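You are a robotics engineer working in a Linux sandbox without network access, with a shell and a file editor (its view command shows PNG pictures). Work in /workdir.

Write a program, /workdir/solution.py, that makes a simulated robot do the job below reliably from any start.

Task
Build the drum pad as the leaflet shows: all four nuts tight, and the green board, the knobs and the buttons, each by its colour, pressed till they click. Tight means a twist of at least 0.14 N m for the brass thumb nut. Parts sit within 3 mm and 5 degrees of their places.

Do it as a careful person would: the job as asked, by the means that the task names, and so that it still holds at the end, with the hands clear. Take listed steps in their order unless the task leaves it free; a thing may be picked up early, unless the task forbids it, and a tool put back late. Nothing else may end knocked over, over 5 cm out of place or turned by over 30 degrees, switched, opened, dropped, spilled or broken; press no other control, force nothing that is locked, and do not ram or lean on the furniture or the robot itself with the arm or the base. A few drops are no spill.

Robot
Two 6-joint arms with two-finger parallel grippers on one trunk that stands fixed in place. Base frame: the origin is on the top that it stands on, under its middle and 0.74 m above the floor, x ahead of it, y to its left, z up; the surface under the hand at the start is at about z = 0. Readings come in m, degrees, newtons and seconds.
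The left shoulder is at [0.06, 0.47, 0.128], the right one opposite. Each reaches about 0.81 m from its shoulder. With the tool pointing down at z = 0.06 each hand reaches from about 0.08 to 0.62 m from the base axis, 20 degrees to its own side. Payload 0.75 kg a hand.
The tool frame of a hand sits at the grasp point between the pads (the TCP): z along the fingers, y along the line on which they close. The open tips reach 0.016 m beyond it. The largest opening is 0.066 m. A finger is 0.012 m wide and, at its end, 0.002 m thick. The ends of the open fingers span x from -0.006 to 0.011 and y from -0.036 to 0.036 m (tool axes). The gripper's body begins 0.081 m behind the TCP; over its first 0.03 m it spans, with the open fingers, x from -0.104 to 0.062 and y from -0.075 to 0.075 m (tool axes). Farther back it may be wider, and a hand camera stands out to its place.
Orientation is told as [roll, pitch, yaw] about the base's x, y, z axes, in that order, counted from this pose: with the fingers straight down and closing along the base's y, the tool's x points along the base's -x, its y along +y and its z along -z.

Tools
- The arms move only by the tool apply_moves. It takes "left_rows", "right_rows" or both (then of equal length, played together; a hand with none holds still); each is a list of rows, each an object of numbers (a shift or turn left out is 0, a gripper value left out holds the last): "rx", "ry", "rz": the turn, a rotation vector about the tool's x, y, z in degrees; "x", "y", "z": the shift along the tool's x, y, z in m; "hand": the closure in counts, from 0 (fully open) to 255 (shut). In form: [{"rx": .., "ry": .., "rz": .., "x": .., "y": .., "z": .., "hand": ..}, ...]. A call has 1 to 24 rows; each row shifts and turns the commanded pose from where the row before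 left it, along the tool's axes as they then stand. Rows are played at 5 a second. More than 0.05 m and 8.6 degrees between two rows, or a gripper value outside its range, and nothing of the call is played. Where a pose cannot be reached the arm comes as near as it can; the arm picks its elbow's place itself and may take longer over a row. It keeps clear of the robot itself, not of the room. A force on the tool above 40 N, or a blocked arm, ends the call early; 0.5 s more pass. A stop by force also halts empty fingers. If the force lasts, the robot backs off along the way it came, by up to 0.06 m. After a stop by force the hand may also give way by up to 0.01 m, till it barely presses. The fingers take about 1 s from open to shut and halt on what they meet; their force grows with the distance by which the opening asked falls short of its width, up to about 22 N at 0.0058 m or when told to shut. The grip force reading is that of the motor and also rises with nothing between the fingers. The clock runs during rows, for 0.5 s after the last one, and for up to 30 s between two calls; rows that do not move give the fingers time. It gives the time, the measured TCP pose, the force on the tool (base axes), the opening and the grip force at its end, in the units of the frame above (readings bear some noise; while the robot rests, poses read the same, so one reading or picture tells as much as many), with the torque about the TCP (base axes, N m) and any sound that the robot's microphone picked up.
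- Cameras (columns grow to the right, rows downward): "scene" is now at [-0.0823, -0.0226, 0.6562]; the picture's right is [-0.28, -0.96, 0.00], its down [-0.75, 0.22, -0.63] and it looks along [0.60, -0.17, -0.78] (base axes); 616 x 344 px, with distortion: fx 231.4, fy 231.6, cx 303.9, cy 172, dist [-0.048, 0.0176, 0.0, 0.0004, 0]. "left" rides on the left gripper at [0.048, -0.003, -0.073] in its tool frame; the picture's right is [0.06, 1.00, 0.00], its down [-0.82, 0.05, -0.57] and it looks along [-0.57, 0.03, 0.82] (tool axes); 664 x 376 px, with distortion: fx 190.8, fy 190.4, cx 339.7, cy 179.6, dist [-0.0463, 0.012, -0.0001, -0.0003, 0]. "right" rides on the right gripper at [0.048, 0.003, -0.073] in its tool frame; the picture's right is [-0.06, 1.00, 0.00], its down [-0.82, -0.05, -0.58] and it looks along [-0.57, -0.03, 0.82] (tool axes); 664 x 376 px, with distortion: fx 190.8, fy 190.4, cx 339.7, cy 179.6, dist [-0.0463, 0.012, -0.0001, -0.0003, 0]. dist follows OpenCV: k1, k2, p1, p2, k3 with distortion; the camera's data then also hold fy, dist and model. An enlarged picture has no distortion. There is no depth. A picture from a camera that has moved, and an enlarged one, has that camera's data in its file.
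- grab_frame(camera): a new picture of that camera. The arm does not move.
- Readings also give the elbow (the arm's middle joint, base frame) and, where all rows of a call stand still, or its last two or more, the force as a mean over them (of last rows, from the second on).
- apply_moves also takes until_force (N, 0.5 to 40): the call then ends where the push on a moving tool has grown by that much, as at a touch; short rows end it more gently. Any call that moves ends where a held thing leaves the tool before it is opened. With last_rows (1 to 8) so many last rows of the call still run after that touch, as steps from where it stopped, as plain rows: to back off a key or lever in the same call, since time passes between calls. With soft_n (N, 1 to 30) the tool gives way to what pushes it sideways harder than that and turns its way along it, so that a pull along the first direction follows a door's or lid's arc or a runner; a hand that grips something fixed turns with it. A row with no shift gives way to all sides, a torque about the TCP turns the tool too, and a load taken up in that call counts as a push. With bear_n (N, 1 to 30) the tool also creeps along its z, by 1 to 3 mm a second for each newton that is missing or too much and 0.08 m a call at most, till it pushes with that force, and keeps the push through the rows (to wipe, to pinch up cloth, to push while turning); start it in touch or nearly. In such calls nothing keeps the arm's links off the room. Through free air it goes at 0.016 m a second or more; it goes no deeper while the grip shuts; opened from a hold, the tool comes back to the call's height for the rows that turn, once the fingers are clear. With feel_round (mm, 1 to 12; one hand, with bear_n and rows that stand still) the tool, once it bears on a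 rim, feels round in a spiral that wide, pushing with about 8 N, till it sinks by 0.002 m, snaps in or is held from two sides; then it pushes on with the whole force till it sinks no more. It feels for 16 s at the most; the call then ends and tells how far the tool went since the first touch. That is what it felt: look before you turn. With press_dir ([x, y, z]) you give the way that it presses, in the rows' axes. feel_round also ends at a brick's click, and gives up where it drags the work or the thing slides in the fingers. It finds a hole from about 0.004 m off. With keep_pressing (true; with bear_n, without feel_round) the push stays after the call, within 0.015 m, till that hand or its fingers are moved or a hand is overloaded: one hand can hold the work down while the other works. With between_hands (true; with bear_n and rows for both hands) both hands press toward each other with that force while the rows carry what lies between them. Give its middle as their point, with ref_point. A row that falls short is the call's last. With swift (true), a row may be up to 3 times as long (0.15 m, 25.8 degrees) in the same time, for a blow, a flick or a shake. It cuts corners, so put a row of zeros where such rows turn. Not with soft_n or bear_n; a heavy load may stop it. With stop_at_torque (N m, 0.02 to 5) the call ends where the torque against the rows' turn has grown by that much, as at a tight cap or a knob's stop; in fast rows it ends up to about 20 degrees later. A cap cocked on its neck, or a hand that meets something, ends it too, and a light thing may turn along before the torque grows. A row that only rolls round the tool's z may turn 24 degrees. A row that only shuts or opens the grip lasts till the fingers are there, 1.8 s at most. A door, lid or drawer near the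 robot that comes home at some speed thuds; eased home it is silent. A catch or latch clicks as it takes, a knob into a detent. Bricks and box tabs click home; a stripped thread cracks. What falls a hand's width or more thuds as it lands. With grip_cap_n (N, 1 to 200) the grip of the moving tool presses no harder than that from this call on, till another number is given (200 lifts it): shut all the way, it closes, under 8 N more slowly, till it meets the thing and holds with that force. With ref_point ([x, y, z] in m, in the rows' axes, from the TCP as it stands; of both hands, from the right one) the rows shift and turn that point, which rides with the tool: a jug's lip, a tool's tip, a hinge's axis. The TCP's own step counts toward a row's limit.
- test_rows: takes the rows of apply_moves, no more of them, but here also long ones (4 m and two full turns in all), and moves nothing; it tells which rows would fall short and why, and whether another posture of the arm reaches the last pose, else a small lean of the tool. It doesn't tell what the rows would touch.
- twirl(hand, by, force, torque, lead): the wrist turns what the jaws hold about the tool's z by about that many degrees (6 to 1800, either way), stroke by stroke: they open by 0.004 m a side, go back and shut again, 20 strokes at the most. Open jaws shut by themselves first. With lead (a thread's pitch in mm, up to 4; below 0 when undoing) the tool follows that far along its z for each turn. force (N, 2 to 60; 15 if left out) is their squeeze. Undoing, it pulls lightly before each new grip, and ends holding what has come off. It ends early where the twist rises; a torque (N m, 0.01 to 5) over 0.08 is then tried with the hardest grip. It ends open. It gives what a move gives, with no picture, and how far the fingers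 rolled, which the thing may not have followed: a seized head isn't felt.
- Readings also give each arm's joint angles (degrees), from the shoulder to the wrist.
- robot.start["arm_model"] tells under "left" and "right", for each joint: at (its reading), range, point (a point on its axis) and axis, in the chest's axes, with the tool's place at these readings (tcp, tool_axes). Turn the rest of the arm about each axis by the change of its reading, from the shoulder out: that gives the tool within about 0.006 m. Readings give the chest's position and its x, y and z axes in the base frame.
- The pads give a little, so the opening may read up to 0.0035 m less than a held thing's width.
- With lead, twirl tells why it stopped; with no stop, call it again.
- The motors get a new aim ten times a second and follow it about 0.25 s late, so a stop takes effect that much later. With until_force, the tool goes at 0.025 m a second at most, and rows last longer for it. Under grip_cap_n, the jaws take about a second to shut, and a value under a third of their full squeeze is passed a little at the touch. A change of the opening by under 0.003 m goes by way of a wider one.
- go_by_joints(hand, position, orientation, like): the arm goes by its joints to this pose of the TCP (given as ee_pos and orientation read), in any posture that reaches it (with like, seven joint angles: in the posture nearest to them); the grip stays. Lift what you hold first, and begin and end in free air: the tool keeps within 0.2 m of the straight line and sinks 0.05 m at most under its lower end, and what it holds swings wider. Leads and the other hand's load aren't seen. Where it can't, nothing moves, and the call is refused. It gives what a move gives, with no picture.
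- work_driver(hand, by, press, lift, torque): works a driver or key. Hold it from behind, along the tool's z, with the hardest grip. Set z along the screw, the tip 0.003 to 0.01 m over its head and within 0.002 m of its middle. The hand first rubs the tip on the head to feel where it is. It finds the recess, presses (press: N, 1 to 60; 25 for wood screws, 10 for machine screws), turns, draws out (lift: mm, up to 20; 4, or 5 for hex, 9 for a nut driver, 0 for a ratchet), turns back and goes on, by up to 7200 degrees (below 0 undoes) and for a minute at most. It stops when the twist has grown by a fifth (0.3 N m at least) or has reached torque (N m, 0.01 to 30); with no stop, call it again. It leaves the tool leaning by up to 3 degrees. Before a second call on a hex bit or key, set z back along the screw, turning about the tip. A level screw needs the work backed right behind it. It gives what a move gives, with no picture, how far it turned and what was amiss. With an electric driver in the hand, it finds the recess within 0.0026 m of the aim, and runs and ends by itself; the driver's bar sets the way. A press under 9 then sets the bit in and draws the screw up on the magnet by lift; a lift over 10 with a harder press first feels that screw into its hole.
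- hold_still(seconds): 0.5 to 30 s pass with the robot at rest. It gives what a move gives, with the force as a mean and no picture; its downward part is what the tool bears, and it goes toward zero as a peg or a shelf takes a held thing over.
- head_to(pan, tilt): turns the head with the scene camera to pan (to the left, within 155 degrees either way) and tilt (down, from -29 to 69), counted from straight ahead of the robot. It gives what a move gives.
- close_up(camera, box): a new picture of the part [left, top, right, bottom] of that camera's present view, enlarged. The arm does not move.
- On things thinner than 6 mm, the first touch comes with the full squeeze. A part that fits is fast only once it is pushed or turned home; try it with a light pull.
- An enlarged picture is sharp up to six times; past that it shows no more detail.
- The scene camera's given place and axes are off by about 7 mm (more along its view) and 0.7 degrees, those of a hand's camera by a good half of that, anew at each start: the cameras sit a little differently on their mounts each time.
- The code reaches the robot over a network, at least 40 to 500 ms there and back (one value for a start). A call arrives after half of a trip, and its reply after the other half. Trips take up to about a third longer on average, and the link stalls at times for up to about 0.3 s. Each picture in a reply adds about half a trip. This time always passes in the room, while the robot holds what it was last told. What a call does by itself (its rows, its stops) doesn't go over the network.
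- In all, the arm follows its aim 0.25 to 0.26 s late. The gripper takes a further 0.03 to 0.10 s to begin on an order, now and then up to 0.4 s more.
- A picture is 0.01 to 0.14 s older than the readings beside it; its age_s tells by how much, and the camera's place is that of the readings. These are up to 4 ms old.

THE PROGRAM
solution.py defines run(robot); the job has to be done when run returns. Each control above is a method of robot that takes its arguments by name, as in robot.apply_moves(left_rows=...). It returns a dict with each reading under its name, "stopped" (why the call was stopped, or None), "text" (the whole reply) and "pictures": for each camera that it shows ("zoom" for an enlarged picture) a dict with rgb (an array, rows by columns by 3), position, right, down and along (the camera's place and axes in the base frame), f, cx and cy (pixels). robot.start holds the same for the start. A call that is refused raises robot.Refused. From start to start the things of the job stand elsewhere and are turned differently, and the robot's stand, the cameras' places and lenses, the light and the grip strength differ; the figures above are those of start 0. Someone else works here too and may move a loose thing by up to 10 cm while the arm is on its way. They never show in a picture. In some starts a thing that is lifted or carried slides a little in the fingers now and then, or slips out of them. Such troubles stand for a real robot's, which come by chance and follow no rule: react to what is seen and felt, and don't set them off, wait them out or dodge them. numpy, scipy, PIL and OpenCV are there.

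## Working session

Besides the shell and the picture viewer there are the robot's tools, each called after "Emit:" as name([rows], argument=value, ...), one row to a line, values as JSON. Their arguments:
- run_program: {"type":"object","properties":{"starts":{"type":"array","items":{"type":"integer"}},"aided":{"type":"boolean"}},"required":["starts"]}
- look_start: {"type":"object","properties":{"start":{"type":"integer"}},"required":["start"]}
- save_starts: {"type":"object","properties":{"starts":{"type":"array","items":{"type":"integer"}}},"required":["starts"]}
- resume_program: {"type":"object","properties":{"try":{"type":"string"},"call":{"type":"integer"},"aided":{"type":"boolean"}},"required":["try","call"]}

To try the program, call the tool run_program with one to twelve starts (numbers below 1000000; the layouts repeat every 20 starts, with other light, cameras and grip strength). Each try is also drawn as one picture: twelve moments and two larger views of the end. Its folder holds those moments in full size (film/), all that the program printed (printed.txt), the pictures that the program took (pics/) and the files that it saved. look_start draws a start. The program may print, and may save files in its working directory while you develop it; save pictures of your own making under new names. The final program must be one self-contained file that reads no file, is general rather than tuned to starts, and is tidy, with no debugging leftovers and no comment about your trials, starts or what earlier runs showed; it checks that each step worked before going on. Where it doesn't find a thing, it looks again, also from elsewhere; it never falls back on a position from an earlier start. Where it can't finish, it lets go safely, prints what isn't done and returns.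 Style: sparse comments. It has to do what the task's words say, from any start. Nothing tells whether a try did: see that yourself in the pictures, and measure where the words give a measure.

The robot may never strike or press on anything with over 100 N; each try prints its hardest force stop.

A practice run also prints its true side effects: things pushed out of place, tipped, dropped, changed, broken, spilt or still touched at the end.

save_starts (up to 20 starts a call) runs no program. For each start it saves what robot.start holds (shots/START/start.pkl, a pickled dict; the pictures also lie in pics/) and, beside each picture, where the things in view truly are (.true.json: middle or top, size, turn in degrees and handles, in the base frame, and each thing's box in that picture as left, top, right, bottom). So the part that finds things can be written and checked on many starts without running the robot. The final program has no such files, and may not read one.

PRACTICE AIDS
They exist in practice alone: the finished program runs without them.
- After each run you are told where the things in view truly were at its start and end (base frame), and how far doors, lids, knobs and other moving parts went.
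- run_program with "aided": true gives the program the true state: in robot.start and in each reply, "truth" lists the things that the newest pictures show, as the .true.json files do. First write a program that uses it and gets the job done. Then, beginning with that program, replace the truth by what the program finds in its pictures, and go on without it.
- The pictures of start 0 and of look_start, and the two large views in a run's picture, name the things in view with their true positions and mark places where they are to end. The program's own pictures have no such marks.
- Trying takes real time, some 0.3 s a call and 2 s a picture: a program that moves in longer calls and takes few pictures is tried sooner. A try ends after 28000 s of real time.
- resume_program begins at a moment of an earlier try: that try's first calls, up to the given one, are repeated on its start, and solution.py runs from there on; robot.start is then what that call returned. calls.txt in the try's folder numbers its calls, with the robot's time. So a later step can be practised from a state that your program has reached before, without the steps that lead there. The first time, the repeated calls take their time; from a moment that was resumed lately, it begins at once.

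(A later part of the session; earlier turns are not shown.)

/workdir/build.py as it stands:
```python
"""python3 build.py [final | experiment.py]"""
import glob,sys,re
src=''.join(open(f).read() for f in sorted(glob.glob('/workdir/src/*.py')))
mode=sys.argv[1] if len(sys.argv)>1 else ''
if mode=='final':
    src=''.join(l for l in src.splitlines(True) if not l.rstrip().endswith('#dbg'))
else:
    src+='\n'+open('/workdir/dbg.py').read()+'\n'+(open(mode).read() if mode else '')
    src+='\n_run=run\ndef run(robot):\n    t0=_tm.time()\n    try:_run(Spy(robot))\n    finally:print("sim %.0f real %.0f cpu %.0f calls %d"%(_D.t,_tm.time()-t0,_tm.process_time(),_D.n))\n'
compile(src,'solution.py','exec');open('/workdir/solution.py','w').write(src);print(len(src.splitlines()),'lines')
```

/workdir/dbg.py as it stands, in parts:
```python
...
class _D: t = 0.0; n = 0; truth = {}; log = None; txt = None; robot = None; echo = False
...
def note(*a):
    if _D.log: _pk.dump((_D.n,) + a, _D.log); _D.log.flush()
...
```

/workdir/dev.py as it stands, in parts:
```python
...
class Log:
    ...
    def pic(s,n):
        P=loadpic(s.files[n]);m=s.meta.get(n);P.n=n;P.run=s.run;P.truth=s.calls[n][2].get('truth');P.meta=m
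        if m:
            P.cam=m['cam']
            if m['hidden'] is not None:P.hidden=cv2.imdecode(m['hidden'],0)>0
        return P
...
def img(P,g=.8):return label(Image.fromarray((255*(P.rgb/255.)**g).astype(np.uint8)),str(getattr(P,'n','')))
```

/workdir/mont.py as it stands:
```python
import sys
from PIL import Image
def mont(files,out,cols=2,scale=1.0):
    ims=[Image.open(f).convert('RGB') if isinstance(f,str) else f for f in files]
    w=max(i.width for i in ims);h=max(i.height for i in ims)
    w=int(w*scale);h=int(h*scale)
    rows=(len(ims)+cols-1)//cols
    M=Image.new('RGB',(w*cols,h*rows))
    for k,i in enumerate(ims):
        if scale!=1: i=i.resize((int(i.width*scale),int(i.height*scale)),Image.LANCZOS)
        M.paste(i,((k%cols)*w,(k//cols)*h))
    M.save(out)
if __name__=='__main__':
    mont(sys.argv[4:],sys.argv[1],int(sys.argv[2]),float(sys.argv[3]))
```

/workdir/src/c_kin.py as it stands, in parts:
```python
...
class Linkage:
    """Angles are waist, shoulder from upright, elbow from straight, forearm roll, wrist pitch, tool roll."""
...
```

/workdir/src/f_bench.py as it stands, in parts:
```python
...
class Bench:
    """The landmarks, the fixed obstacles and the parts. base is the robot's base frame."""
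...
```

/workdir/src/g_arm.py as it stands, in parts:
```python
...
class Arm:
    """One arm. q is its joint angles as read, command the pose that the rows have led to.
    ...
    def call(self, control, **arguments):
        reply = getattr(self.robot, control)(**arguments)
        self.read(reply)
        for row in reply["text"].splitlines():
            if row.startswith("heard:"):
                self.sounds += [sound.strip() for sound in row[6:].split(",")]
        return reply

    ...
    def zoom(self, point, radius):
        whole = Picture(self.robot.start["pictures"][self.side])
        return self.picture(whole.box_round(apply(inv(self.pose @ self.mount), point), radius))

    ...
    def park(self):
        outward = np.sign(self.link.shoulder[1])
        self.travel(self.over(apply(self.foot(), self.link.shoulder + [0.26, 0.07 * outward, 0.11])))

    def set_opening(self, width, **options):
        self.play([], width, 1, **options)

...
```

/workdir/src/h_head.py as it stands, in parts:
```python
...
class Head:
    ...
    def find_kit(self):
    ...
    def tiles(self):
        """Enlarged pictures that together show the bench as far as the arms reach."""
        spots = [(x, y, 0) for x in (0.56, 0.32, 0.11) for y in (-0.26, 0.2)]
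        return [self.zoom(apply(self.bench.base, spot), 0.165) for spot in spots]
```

Emit:
resume_program(try="010_start4", call=183, aided=true)

```text
start 4: the program ran to its end; ended at 295 s after 20 calls; force stops 0; side effects: none; picture: runs/018_start4/film.png
truly, at the start (base frame, m): block battery middle [0.37, -0.238, 0.017], turned 6.0 degrees; small loudspeaker middle [0.164, -0.096, 0.017], turned 28.0 degrees; top plate middle [0.29, 0.182, 0.029], turned -90.0 degrees; encoder board middle [0.425, -0.28, 0.038], turned -90.0 degrees; brass thumb nut middle [0.173, 0.051, 0.016], turned 102.0 degrees; brass thumb nut middle [0.131, -0.016, 0.016], turned -19.0 degrees; brass thumb nut middle [0.069, -0.058, 0.007], turned 42.0 degrees; brass thumb nut middle [0.091, -0.164, 0.007], turned -108.0 degrees; yellow arcade button middle [0.181, -0.264, 0.023], turned 30.0 degrees; green arcade button middle [0.211, -0.191, 0.023], turned -10.0 degrees; yellow arcade button middle [0.229, -0.351, 0.023], turned -90.0 degrees; red arcade button middle [0.229, -0.283, 0.023], turned -90.0 degrees; blue arcade button middle [0.028, -0.312, 0.014], turned 125.0 degrees; red arcade button middle [0.082, -0.25, 0.014], turned -93.0 degrees; encoder knob middle [0.318, -0.207, 0.018], turned -38.0 degrees; encoder knob middle [0.293, -0.295, 0.018], turned -90.0 degrees
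truly, at the end (base frame, m): block battery middle [0.26, -0.088, 0.029], turned 90.0 degrees; small loudspeaker middle [0.26, -0.009, 0.029], turned 24.0 degrees; top plate middle [0.291, -0.051, 0.063], turned -90.0 degrees; encoder board middle [0.326, -0.05, 0.05], turned -90.0 degrees; brass thumb nut middle [0.173, 0.051, 0.016], turned 102.0 degrees; brass thumb nut middle [0.131, -0.016, 0.016], turned -19.0 degrees; brass thumb nut middle [0.069, -0.058, 0.007], turned 42.0 degrees; brass thumb nut middle [0.091, -0.164, 0.007], turned -108.0 degrees; yellow arcade button middle [0.181, -0.264, 0.023], turned 30.0 degrees; green arcade button middle [0.286, -0.051, 0.057], turned -9.0 degrees; yellow arcade button middle [0.229, -0.351, 0.023], turned -90.0 degrees; red arcade button middle [0.229, -0.283, 0.023], turned -90.0 degrees; blue arcade button middle [0.028, -0.312, 0.014], turned 125.0 degrees; red arcade button middle [0.082, -0.25, 0.014], turned -93.0 degrees; encoder knob middle [0.326, -0.102, 0.069], turned -29.0 degrees; encoder knob middle [0.293, -0.295, 0.018], turned -90.0 degrees
sim 294 real 54 cpu 1 calls 20
```

```bash
cd /workdir; cat runs/017_start14/say.txt runs/018_start4/say.txt
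```

```text
2 268 [36.0 -52.0 69.0] -28.00 0 [0.061, 0.078] [36.0 0.0 49.0] 90.00 0 [0.027, 0.071]
4 270 look right 1.64 0.76 227.62 [-0.5 -0.1 -0.2 0.1 -0.2 -0.0] True
6 274 push 1.01 [-1.5 -0.9 0.8] [0.4 0.1 7.8 -0.0 -3.0 1.2] [-5.0 -6.1 -1.4] [36.0 -52.0 69.0] -28.00 0 [0.061, 0.078] [36.0 0.0 49.0] 90.00 0 [0.027, 0.071]
7 275 push 1.90 [-0.7 -0.2 0.3] [0.1 -0.4 9.8 -0.0 -7.4 0.6] [2.9 5.1 2.8] [36.0 -52.0 69.0] -28.00 0 [0.061, 0.078] [36.0 0.0 49.0] 90.00 0 [0.027, 0.071]
8 276    > apply_moves heard: snap
8 276 push 3.36 [-1.4 -1.2 -0.5] [0.1 0.5 9.6 -0.0 -4.2 0.9] [-6.5 -8.1 -1.9] [36.0 -52.0 68.0] -28.00 0 [0.06, 0.077] [36.0 0.0 49.0] 90.00 0 [0.027, 0.071]
9 277 push 3.65 [-0.9 -0.4 -0.7] [0.2 -0.0 11.0 -0.0 -8.0 0.7] [2.9 4.2 3.5] [36.0 -52.0 68.0] -28.00 0 [0.06, 0.077] [36.0 0.0 49.0] 90.00 0 [0.027, 0.071]
10 278 push 5.07 [-0.9 -0.4 -0.9] [0.2 1.4 8.6 -0.0 -6.1 0.8] [-1.1 -0.9 2.7] [36.0 -52.0 68.0] -28.00 0 [0.06, 0.077] [36.0 0.0 49.0] 90.00 0 [0.027, 0.071]
11 280 push 4.88 [-0.8 -0.3 -1.0] [0.2 0.5 10.5 -0.0 -8.1 0.6] [5.6 7.2 7.8] [36.0 -52.0 68.0] -28.00 0 [0.06, 0.077] [36.0 0.0 49.0] 90.00 0 [0.027, 0.071]
12 281 push 6.66 [-0.9 -0.4 -1.0] [0.2 1.4 8.8 -0.0 -6.3 0.8] [-5.6 -7.3 1.9] [36.0 -52.0 68.0] -28.00 0 [0.06, 0.077] [36.0 0.0 49.0] 90.00 0 [0.027, 0.071]
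13 282 push 6.92 [-0.9 -0.4 -1.0] [0.2 1.4 8.8 -0.0 -6.3 0.8] [-6.2 -8.8 2.2] [36.0 -52.0 68.0] -28.00 0 [0.06, 0.077] [36.0 0.0 49.0] 90.00 0 [0.027, 0.071]
14 283 push 7.93 [-0.8 -0.3 -1.1] [0.2 2.0 7.9 -0.0 -6.0 0.8] [4.9 7.4 10.3] [36.0 -52.0 68.0] -28.00 0 [0.06, 0.077] [36.0 0.0 49.0] 90.00 0 [0.027, 0.071]
15 284 push 8.46 [-0.8 -0.4 -1.1] [0.1 3.2 5.7 -0.0 -3.9 0.8] [-6.2 -8.2 3.8] [36.0 -52.0 68.0] -28.00 0 [0.06, 0.077] [36.0 0.0 49.0] 90.00 0 [0.027, 0.071]
16 285 push 8.50 [-0.8 -0.3 -1.1] [0.2 3.5 5.0 -0.0 -3.6 0.9] [-2.6 -2.0 8.3] [36.0 -52.0 68.0] -28.00 0 [0.06, 0.077] [36.0 0.0 49.0] 90.00 0 [0.027, 0.071]
17 286    > apply_moves heard: pop
17 286 push 9.21 [-0.9 -0.5 -1.4] [0.1 -0.6 13.3 -0.0 -9.8 0.5] [4.6 6.4 12.3] [36.0 -52.0 68.0] -28.00 0 [0.059, 0.077] [36.0 0.0 49.0] 90.00 0 [0.027, 0.07]
18 288 push 13.60 [-1.1 -0.5 -1.4] [0.3 0.4 11.4 -0.0 -7.9 0.8] [-5.1 -7.3 7.9] [36.0 -52.0 68.0] -28.00 0 [0.059, 0.076] [36.0 0.0 49.0] 90.00 0 [0.027, 0.07]
20 290 [37.0 -52.0 69.0] -28.00 0 [0.061, 0.078] [36.0 0.0 50.0] 91.00 0 [0.028, 0.072]
2 272 [36.0 -52.0 69.0] -29.00 0 [0.061, 0.078] [36.0 0.0 49.0] -90.00 0 [0.027, 0.071]
4 274 look right 1.58 0.79 226.19 [-0.5 0.1 -0.4 0.1 -0.2 0.0] True
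6 278   creep [-1.4 0.7 -2.0] miss [0.2 0.3 -0.8]
7 279 push 1.56 [-1.2 -1.0 0.1] [-0.1 2.7 0.2 1.3 4.1 0.7] [-3.3 -4.8 -0.4] [36.0 -52.0 69.0] -29.00 0 [0.061, 0.078] [36.0 0.0 49.0] -90.00 0 [0.027, 0.071]
8 280 push 0.39 [-1.1 -0.8 -0.1] [-0.0 3.2 -0.3 1.3 4.0 0.7] [-3.6 -6.3 0.7] [36.0 -52.0 69.0] -29.00 1 [0.06, 0.078] [36.0 0.0 49.0] -90.00 0 [0.027, 0.071]
9 281 push 1.41 [-1.1 -0.2 -0.3] [-0.2 3.5 -0.3 2.3 2.8 0.3] [-2.2 -3.1 2.5] [36.0 -52.0 69.0] -29.00 1 [0.06, 0.078] [36.0 0.0 49.0] -90.00 0 [0.027, 0.071]
10 283    > apply_moves heard: snap
10 283 push 2.66 [-0.5 -0.5 -1.2] [0.0 5.0 -0.9 0.3 2.9 0.1] [-0.8 -2.2 3.2] [36.0 -52.0 68.0] -29.00 0 [0.06, 0.077] [36.0 0.0 49.0] -90.00 0 [0.027, 0.071]
11 284 push 2.71 [-0.5 -0.5 -1.3] [0.0 5.0 -0.8 0.3 2.8 0.0] [-0.9 -1.1 5.6] [36.0 -52.0 68.0] -29.00 0 [0.06, 0.077] [36.0 0.0 49.0] -90.00 0 [0.027, 0.071]
12 285 push 4.21 [-0.5 -0.4 -1.3] [0.1 5.2 -1.1 0.3 2.9 0.1] [-1.6 -2.3 6.5] [36.0 -52.0 68.0] -29.00 0 [0.06, 0.077] [36.0 0.0 49.0] -90.00 0 [0.027, 0.071]
13 286 push 5.62 [-0.5 -0.4 -1.3] [0.1 5.8 -2.1 0.3 4.3 0.1] [-3.0 -4.7 6.9] [36.0 -52.0 68.0] -29.00 0 [0.06, 0.077] [36.0 0.0 49.0] -90.00 0 [0.027, 0.071]
14 287 push 6.51 [-0.4 -0.4 -1.4] [0.0 6.0 -2.2 0.3 4.2 0.0] [-1.1 -1.6 11.0] [36.0 -52.0 68.0] -29.00 0 [0.06, 0.077] [36.0 0.0 49.0] -90.00 0 [0.027, 0.071]
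15 289    > apply_moves heard: pop
15 289 push 7.90 [-0.4 -0.3 -1.6] [0.1 6.3 -2.2 0.3 3.9 0.1] [-2.0 -3.3 9.5] [36.0 -52.0 68.0] -29.00 0 [0.059, 0.077] [36.0 0.0 49.0] -90.00 0 [0.027, 0.07]
16 290 push 9.19 [-0.3 -0.2 -1.6] [0.0 7.2 -3.7 0.3 5.5 0.1] [-2.5 -4.8 12.0] [36.0 -52.0 68.0] -29.00 0 [0.059, 0.077] [36.0 0.0 49.0] -90.00 0 [0.027, 0.07]
17 291 push 9.81 [-0.3 -0.2 -1.6] [0.0 6.5 -2.6 0.3 4.1 0.1] [-2.0 -2.3 14.7] [36.0 -52.0 68.0] -29.00 0 [0.059, 0.077] [36.0 0.0 49.0] -90.00 0 [0.027, 0.07]
18 292 push 12.05 [-0.2 -0.1 -1.6] [0.0 6.8 -3.0 0.3 4.2 0.1] [-3.1 -3.4 15.6] [37.0 -52.0 68.0] -29.00 0 [0.059, 0.077] [36.0 0.0 49.0] -90.00 0 [0.027, 0.07]
20 294 [36.0 -52.0 69.0] -29.00 0 [0.061, 0.078] [36.0 0.0 50.0] -90.00 0 [0.028, 0.072]
```

```bash
cd /workdir && cat exp/e1.py; python3 - <<'E'
from dev import *
ims=[]
for r in ['009_start6','009_start9']:
    L=Log(r);ns=[n for n in L.files if L.calls[n][1].get('camera')=='scene'];print(r,ns)
    z=[n for n in ns if L.calls[n][0]=='close_up'][2:8]
    ims+=[img(L.pic(n),1) for n in (z[1],z[0],z[3],z[2],z[5],z[4])]
mont(ims[:6],'tmp/a.png',2,1);mont(ims[6:],'tmp/b.png',2,1)
E
```

```text
def run(robot):
    bench=Bench([Linkage(robot.start,s).shoulder for s in('left','right')])
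    L,R=(Arm(robot,s,bench) for s in('left','right'))
    L.park();R.park()
    head=Head(robot,bench);head.find_kit();tr={}
    robot.grab_frame(camera='scene');truth=list(_D.truth)
    head.tiles();head.zoom(np.array([.26,0,.13]),.16)
    pl=[t for t in truth if t['name']=='top plate'][0]['centre'];c=np.array([pl[0],pl[1]-.232,0]);note('truth',truth,c)
    R.travel(R.over(np.array([-.12,-.2,.17])),.03);R.picture(FINGER_BOX);R.set_opening(WIDEST);R.find_fingers()
    for p,lean,turn in(((-.03,-.03,.15),10,0),((-.05,-.12,.12),0,50),((0,0,.12),30,0),((-.02,-.1,.12),0,-50),((-.02,-.1,.12),0,-110),((-.05,-.1,.1),5,0)):
        R.travel(R.over(np.array(p),lean*DEG,turn*DEG),WIDEST);R.look()
    say(R.error/np.r_[[DEG]*6,U6,U6])
    k=0
    for t in sorted(truth,key=lambda t:R.bearing(np.array(t['centre'])-c)):
        if t['name']=='top plate':continue
        p=np.array(t['centre'])-c;k+=1
        for lean in((0,20,35,45) if k%2 else (25,35,45,0)):
            T=R.over(p,lean*DEG);H=shifted(T,-T[:3,2]*(.045 if 'board' in t['name'] else .02)+[0,0,.06-p[2]])
            if R.leeway(R.solve(H))>5*DEG and R.clearance([H],WIDEST,bench.obstacles())[0]>.005:break
        else:continue
        R.travel(H);R.look();R.zoom(p,.075 if 'board' in t['name'] else .035);note('part',t,p);say(t['name'],lean)
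        if k%3==0 or t['tilt']>10:
            g=H[:3,3]-[0,0,.012];R.settle(g,within=.3*MM);R.zoom(p,.035);note('part',t,p)
    for p,lean,turn,z in(((.036,-.03,.1),25,20,(.036,0,.03)),((-.065,-.085,.1),10,0,(-.065,-.085,.06)),((-.09,-.12,.1),35,0,(-.065,-.085,.06)),((-.03,0,.1),25,0,(-.03,0,.02))):
        R.travel(R.over(np.array(p),lean*DEG,turn*DEG),WIDEST);R.look();R.zoom(np.array(z),.04 if z[1]==0 else .015)
009_start6 [6, 7, 8, 9, 10, 11, 12, 13, 14, 15, 16]
009_start9 [6, 7, 8, 9, 10, 11, 12, 13, 14, 15, 16]
```

View /workdir/tmp/a.png

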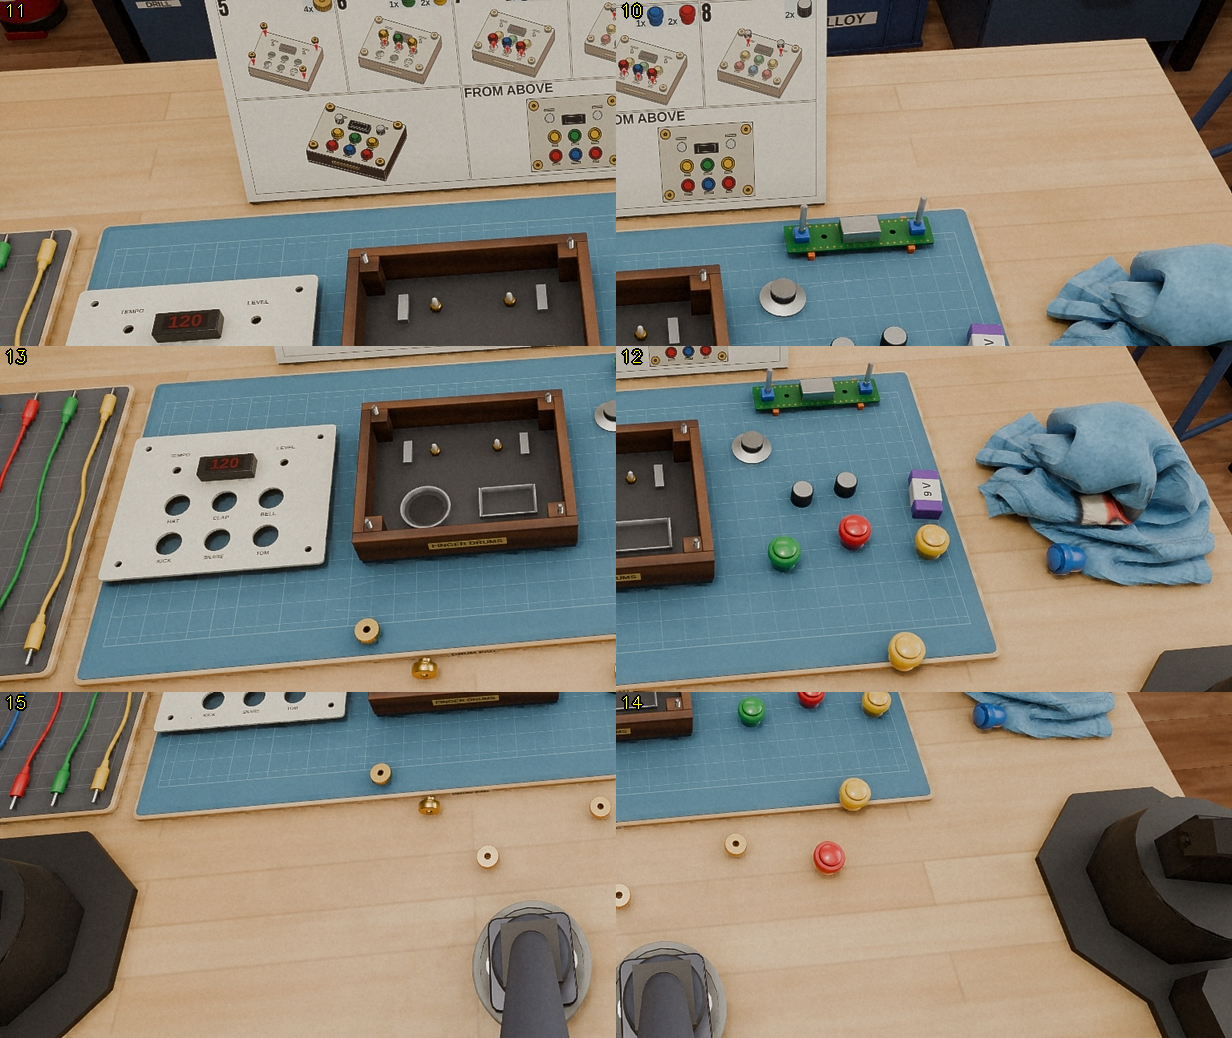

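View /workdir/tmp/b.png

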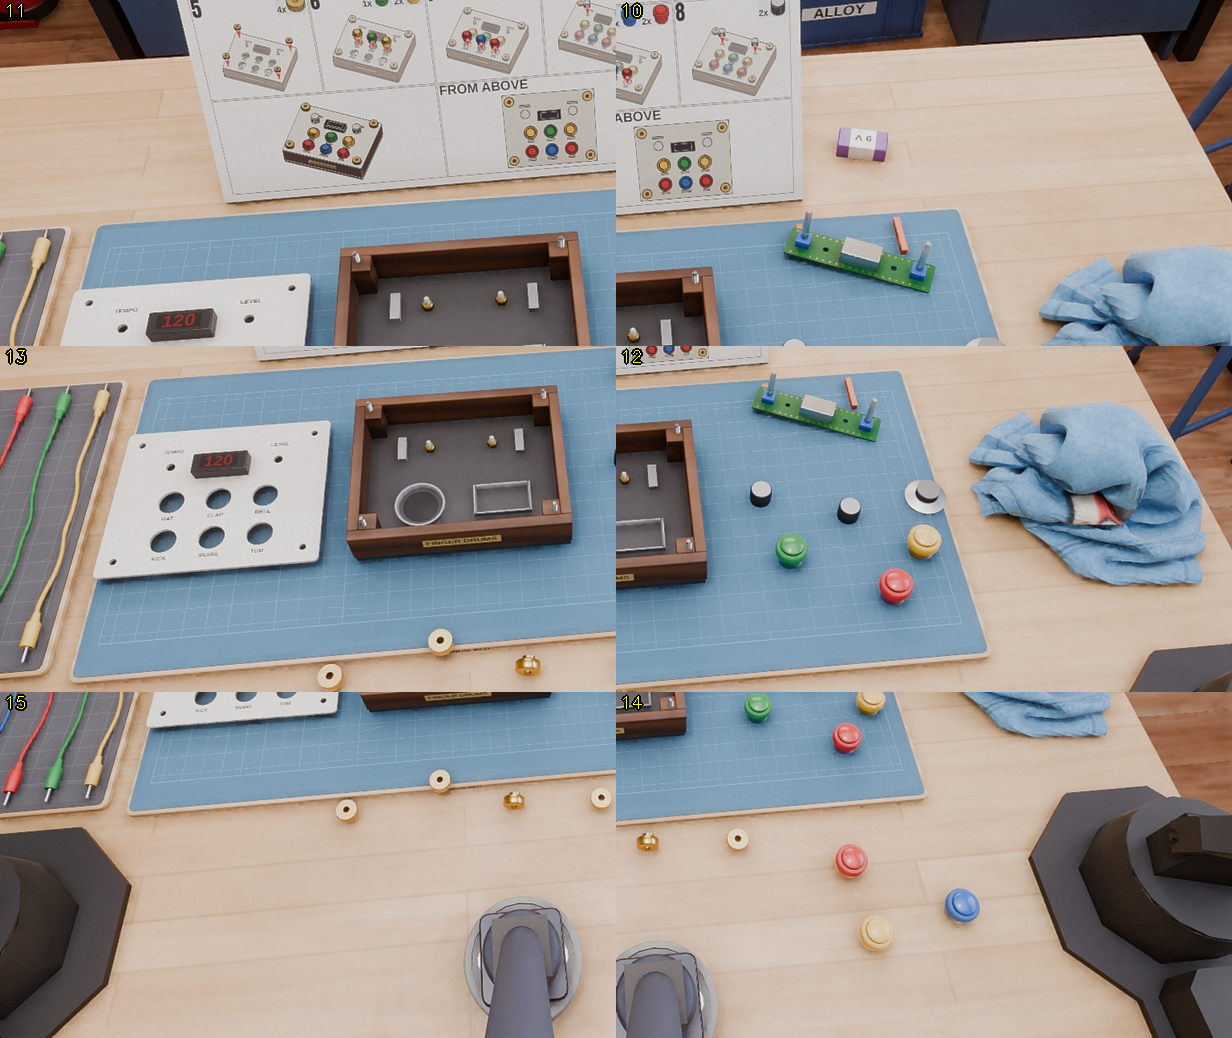

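```bash
cd /workdir && cat > exp/e4.py <<'E'
def run(robot):
    bench=Bench([Linkage(robot.start,s).shoulder for s in('left','right')])
    L,R=(Arm(robot,s,bench) for s in('left','right'))
    L.park();R.park()
    head=Head(robot,bench);head.find_kit()
    robot.grab_frame(camera='scene');truth=list(_D.truth)
    pl=[t for t in truth if t['name']=='top plate'][0]['centre'];c=np.array([pl[0],pl[1]-.232,0]);note('truth',truth,c);note('base',bench.base)
    head.tiles();head.zoom(np.array([.26,0,.13]),.16)
    for A in(L,R):
        A.set_opening(0);print('grip',A.call('hold_still',seconds=.5)[A.side+'_grip_force'])
E
python3 build.py exp/e4.py
```

```text
1115 lines
```

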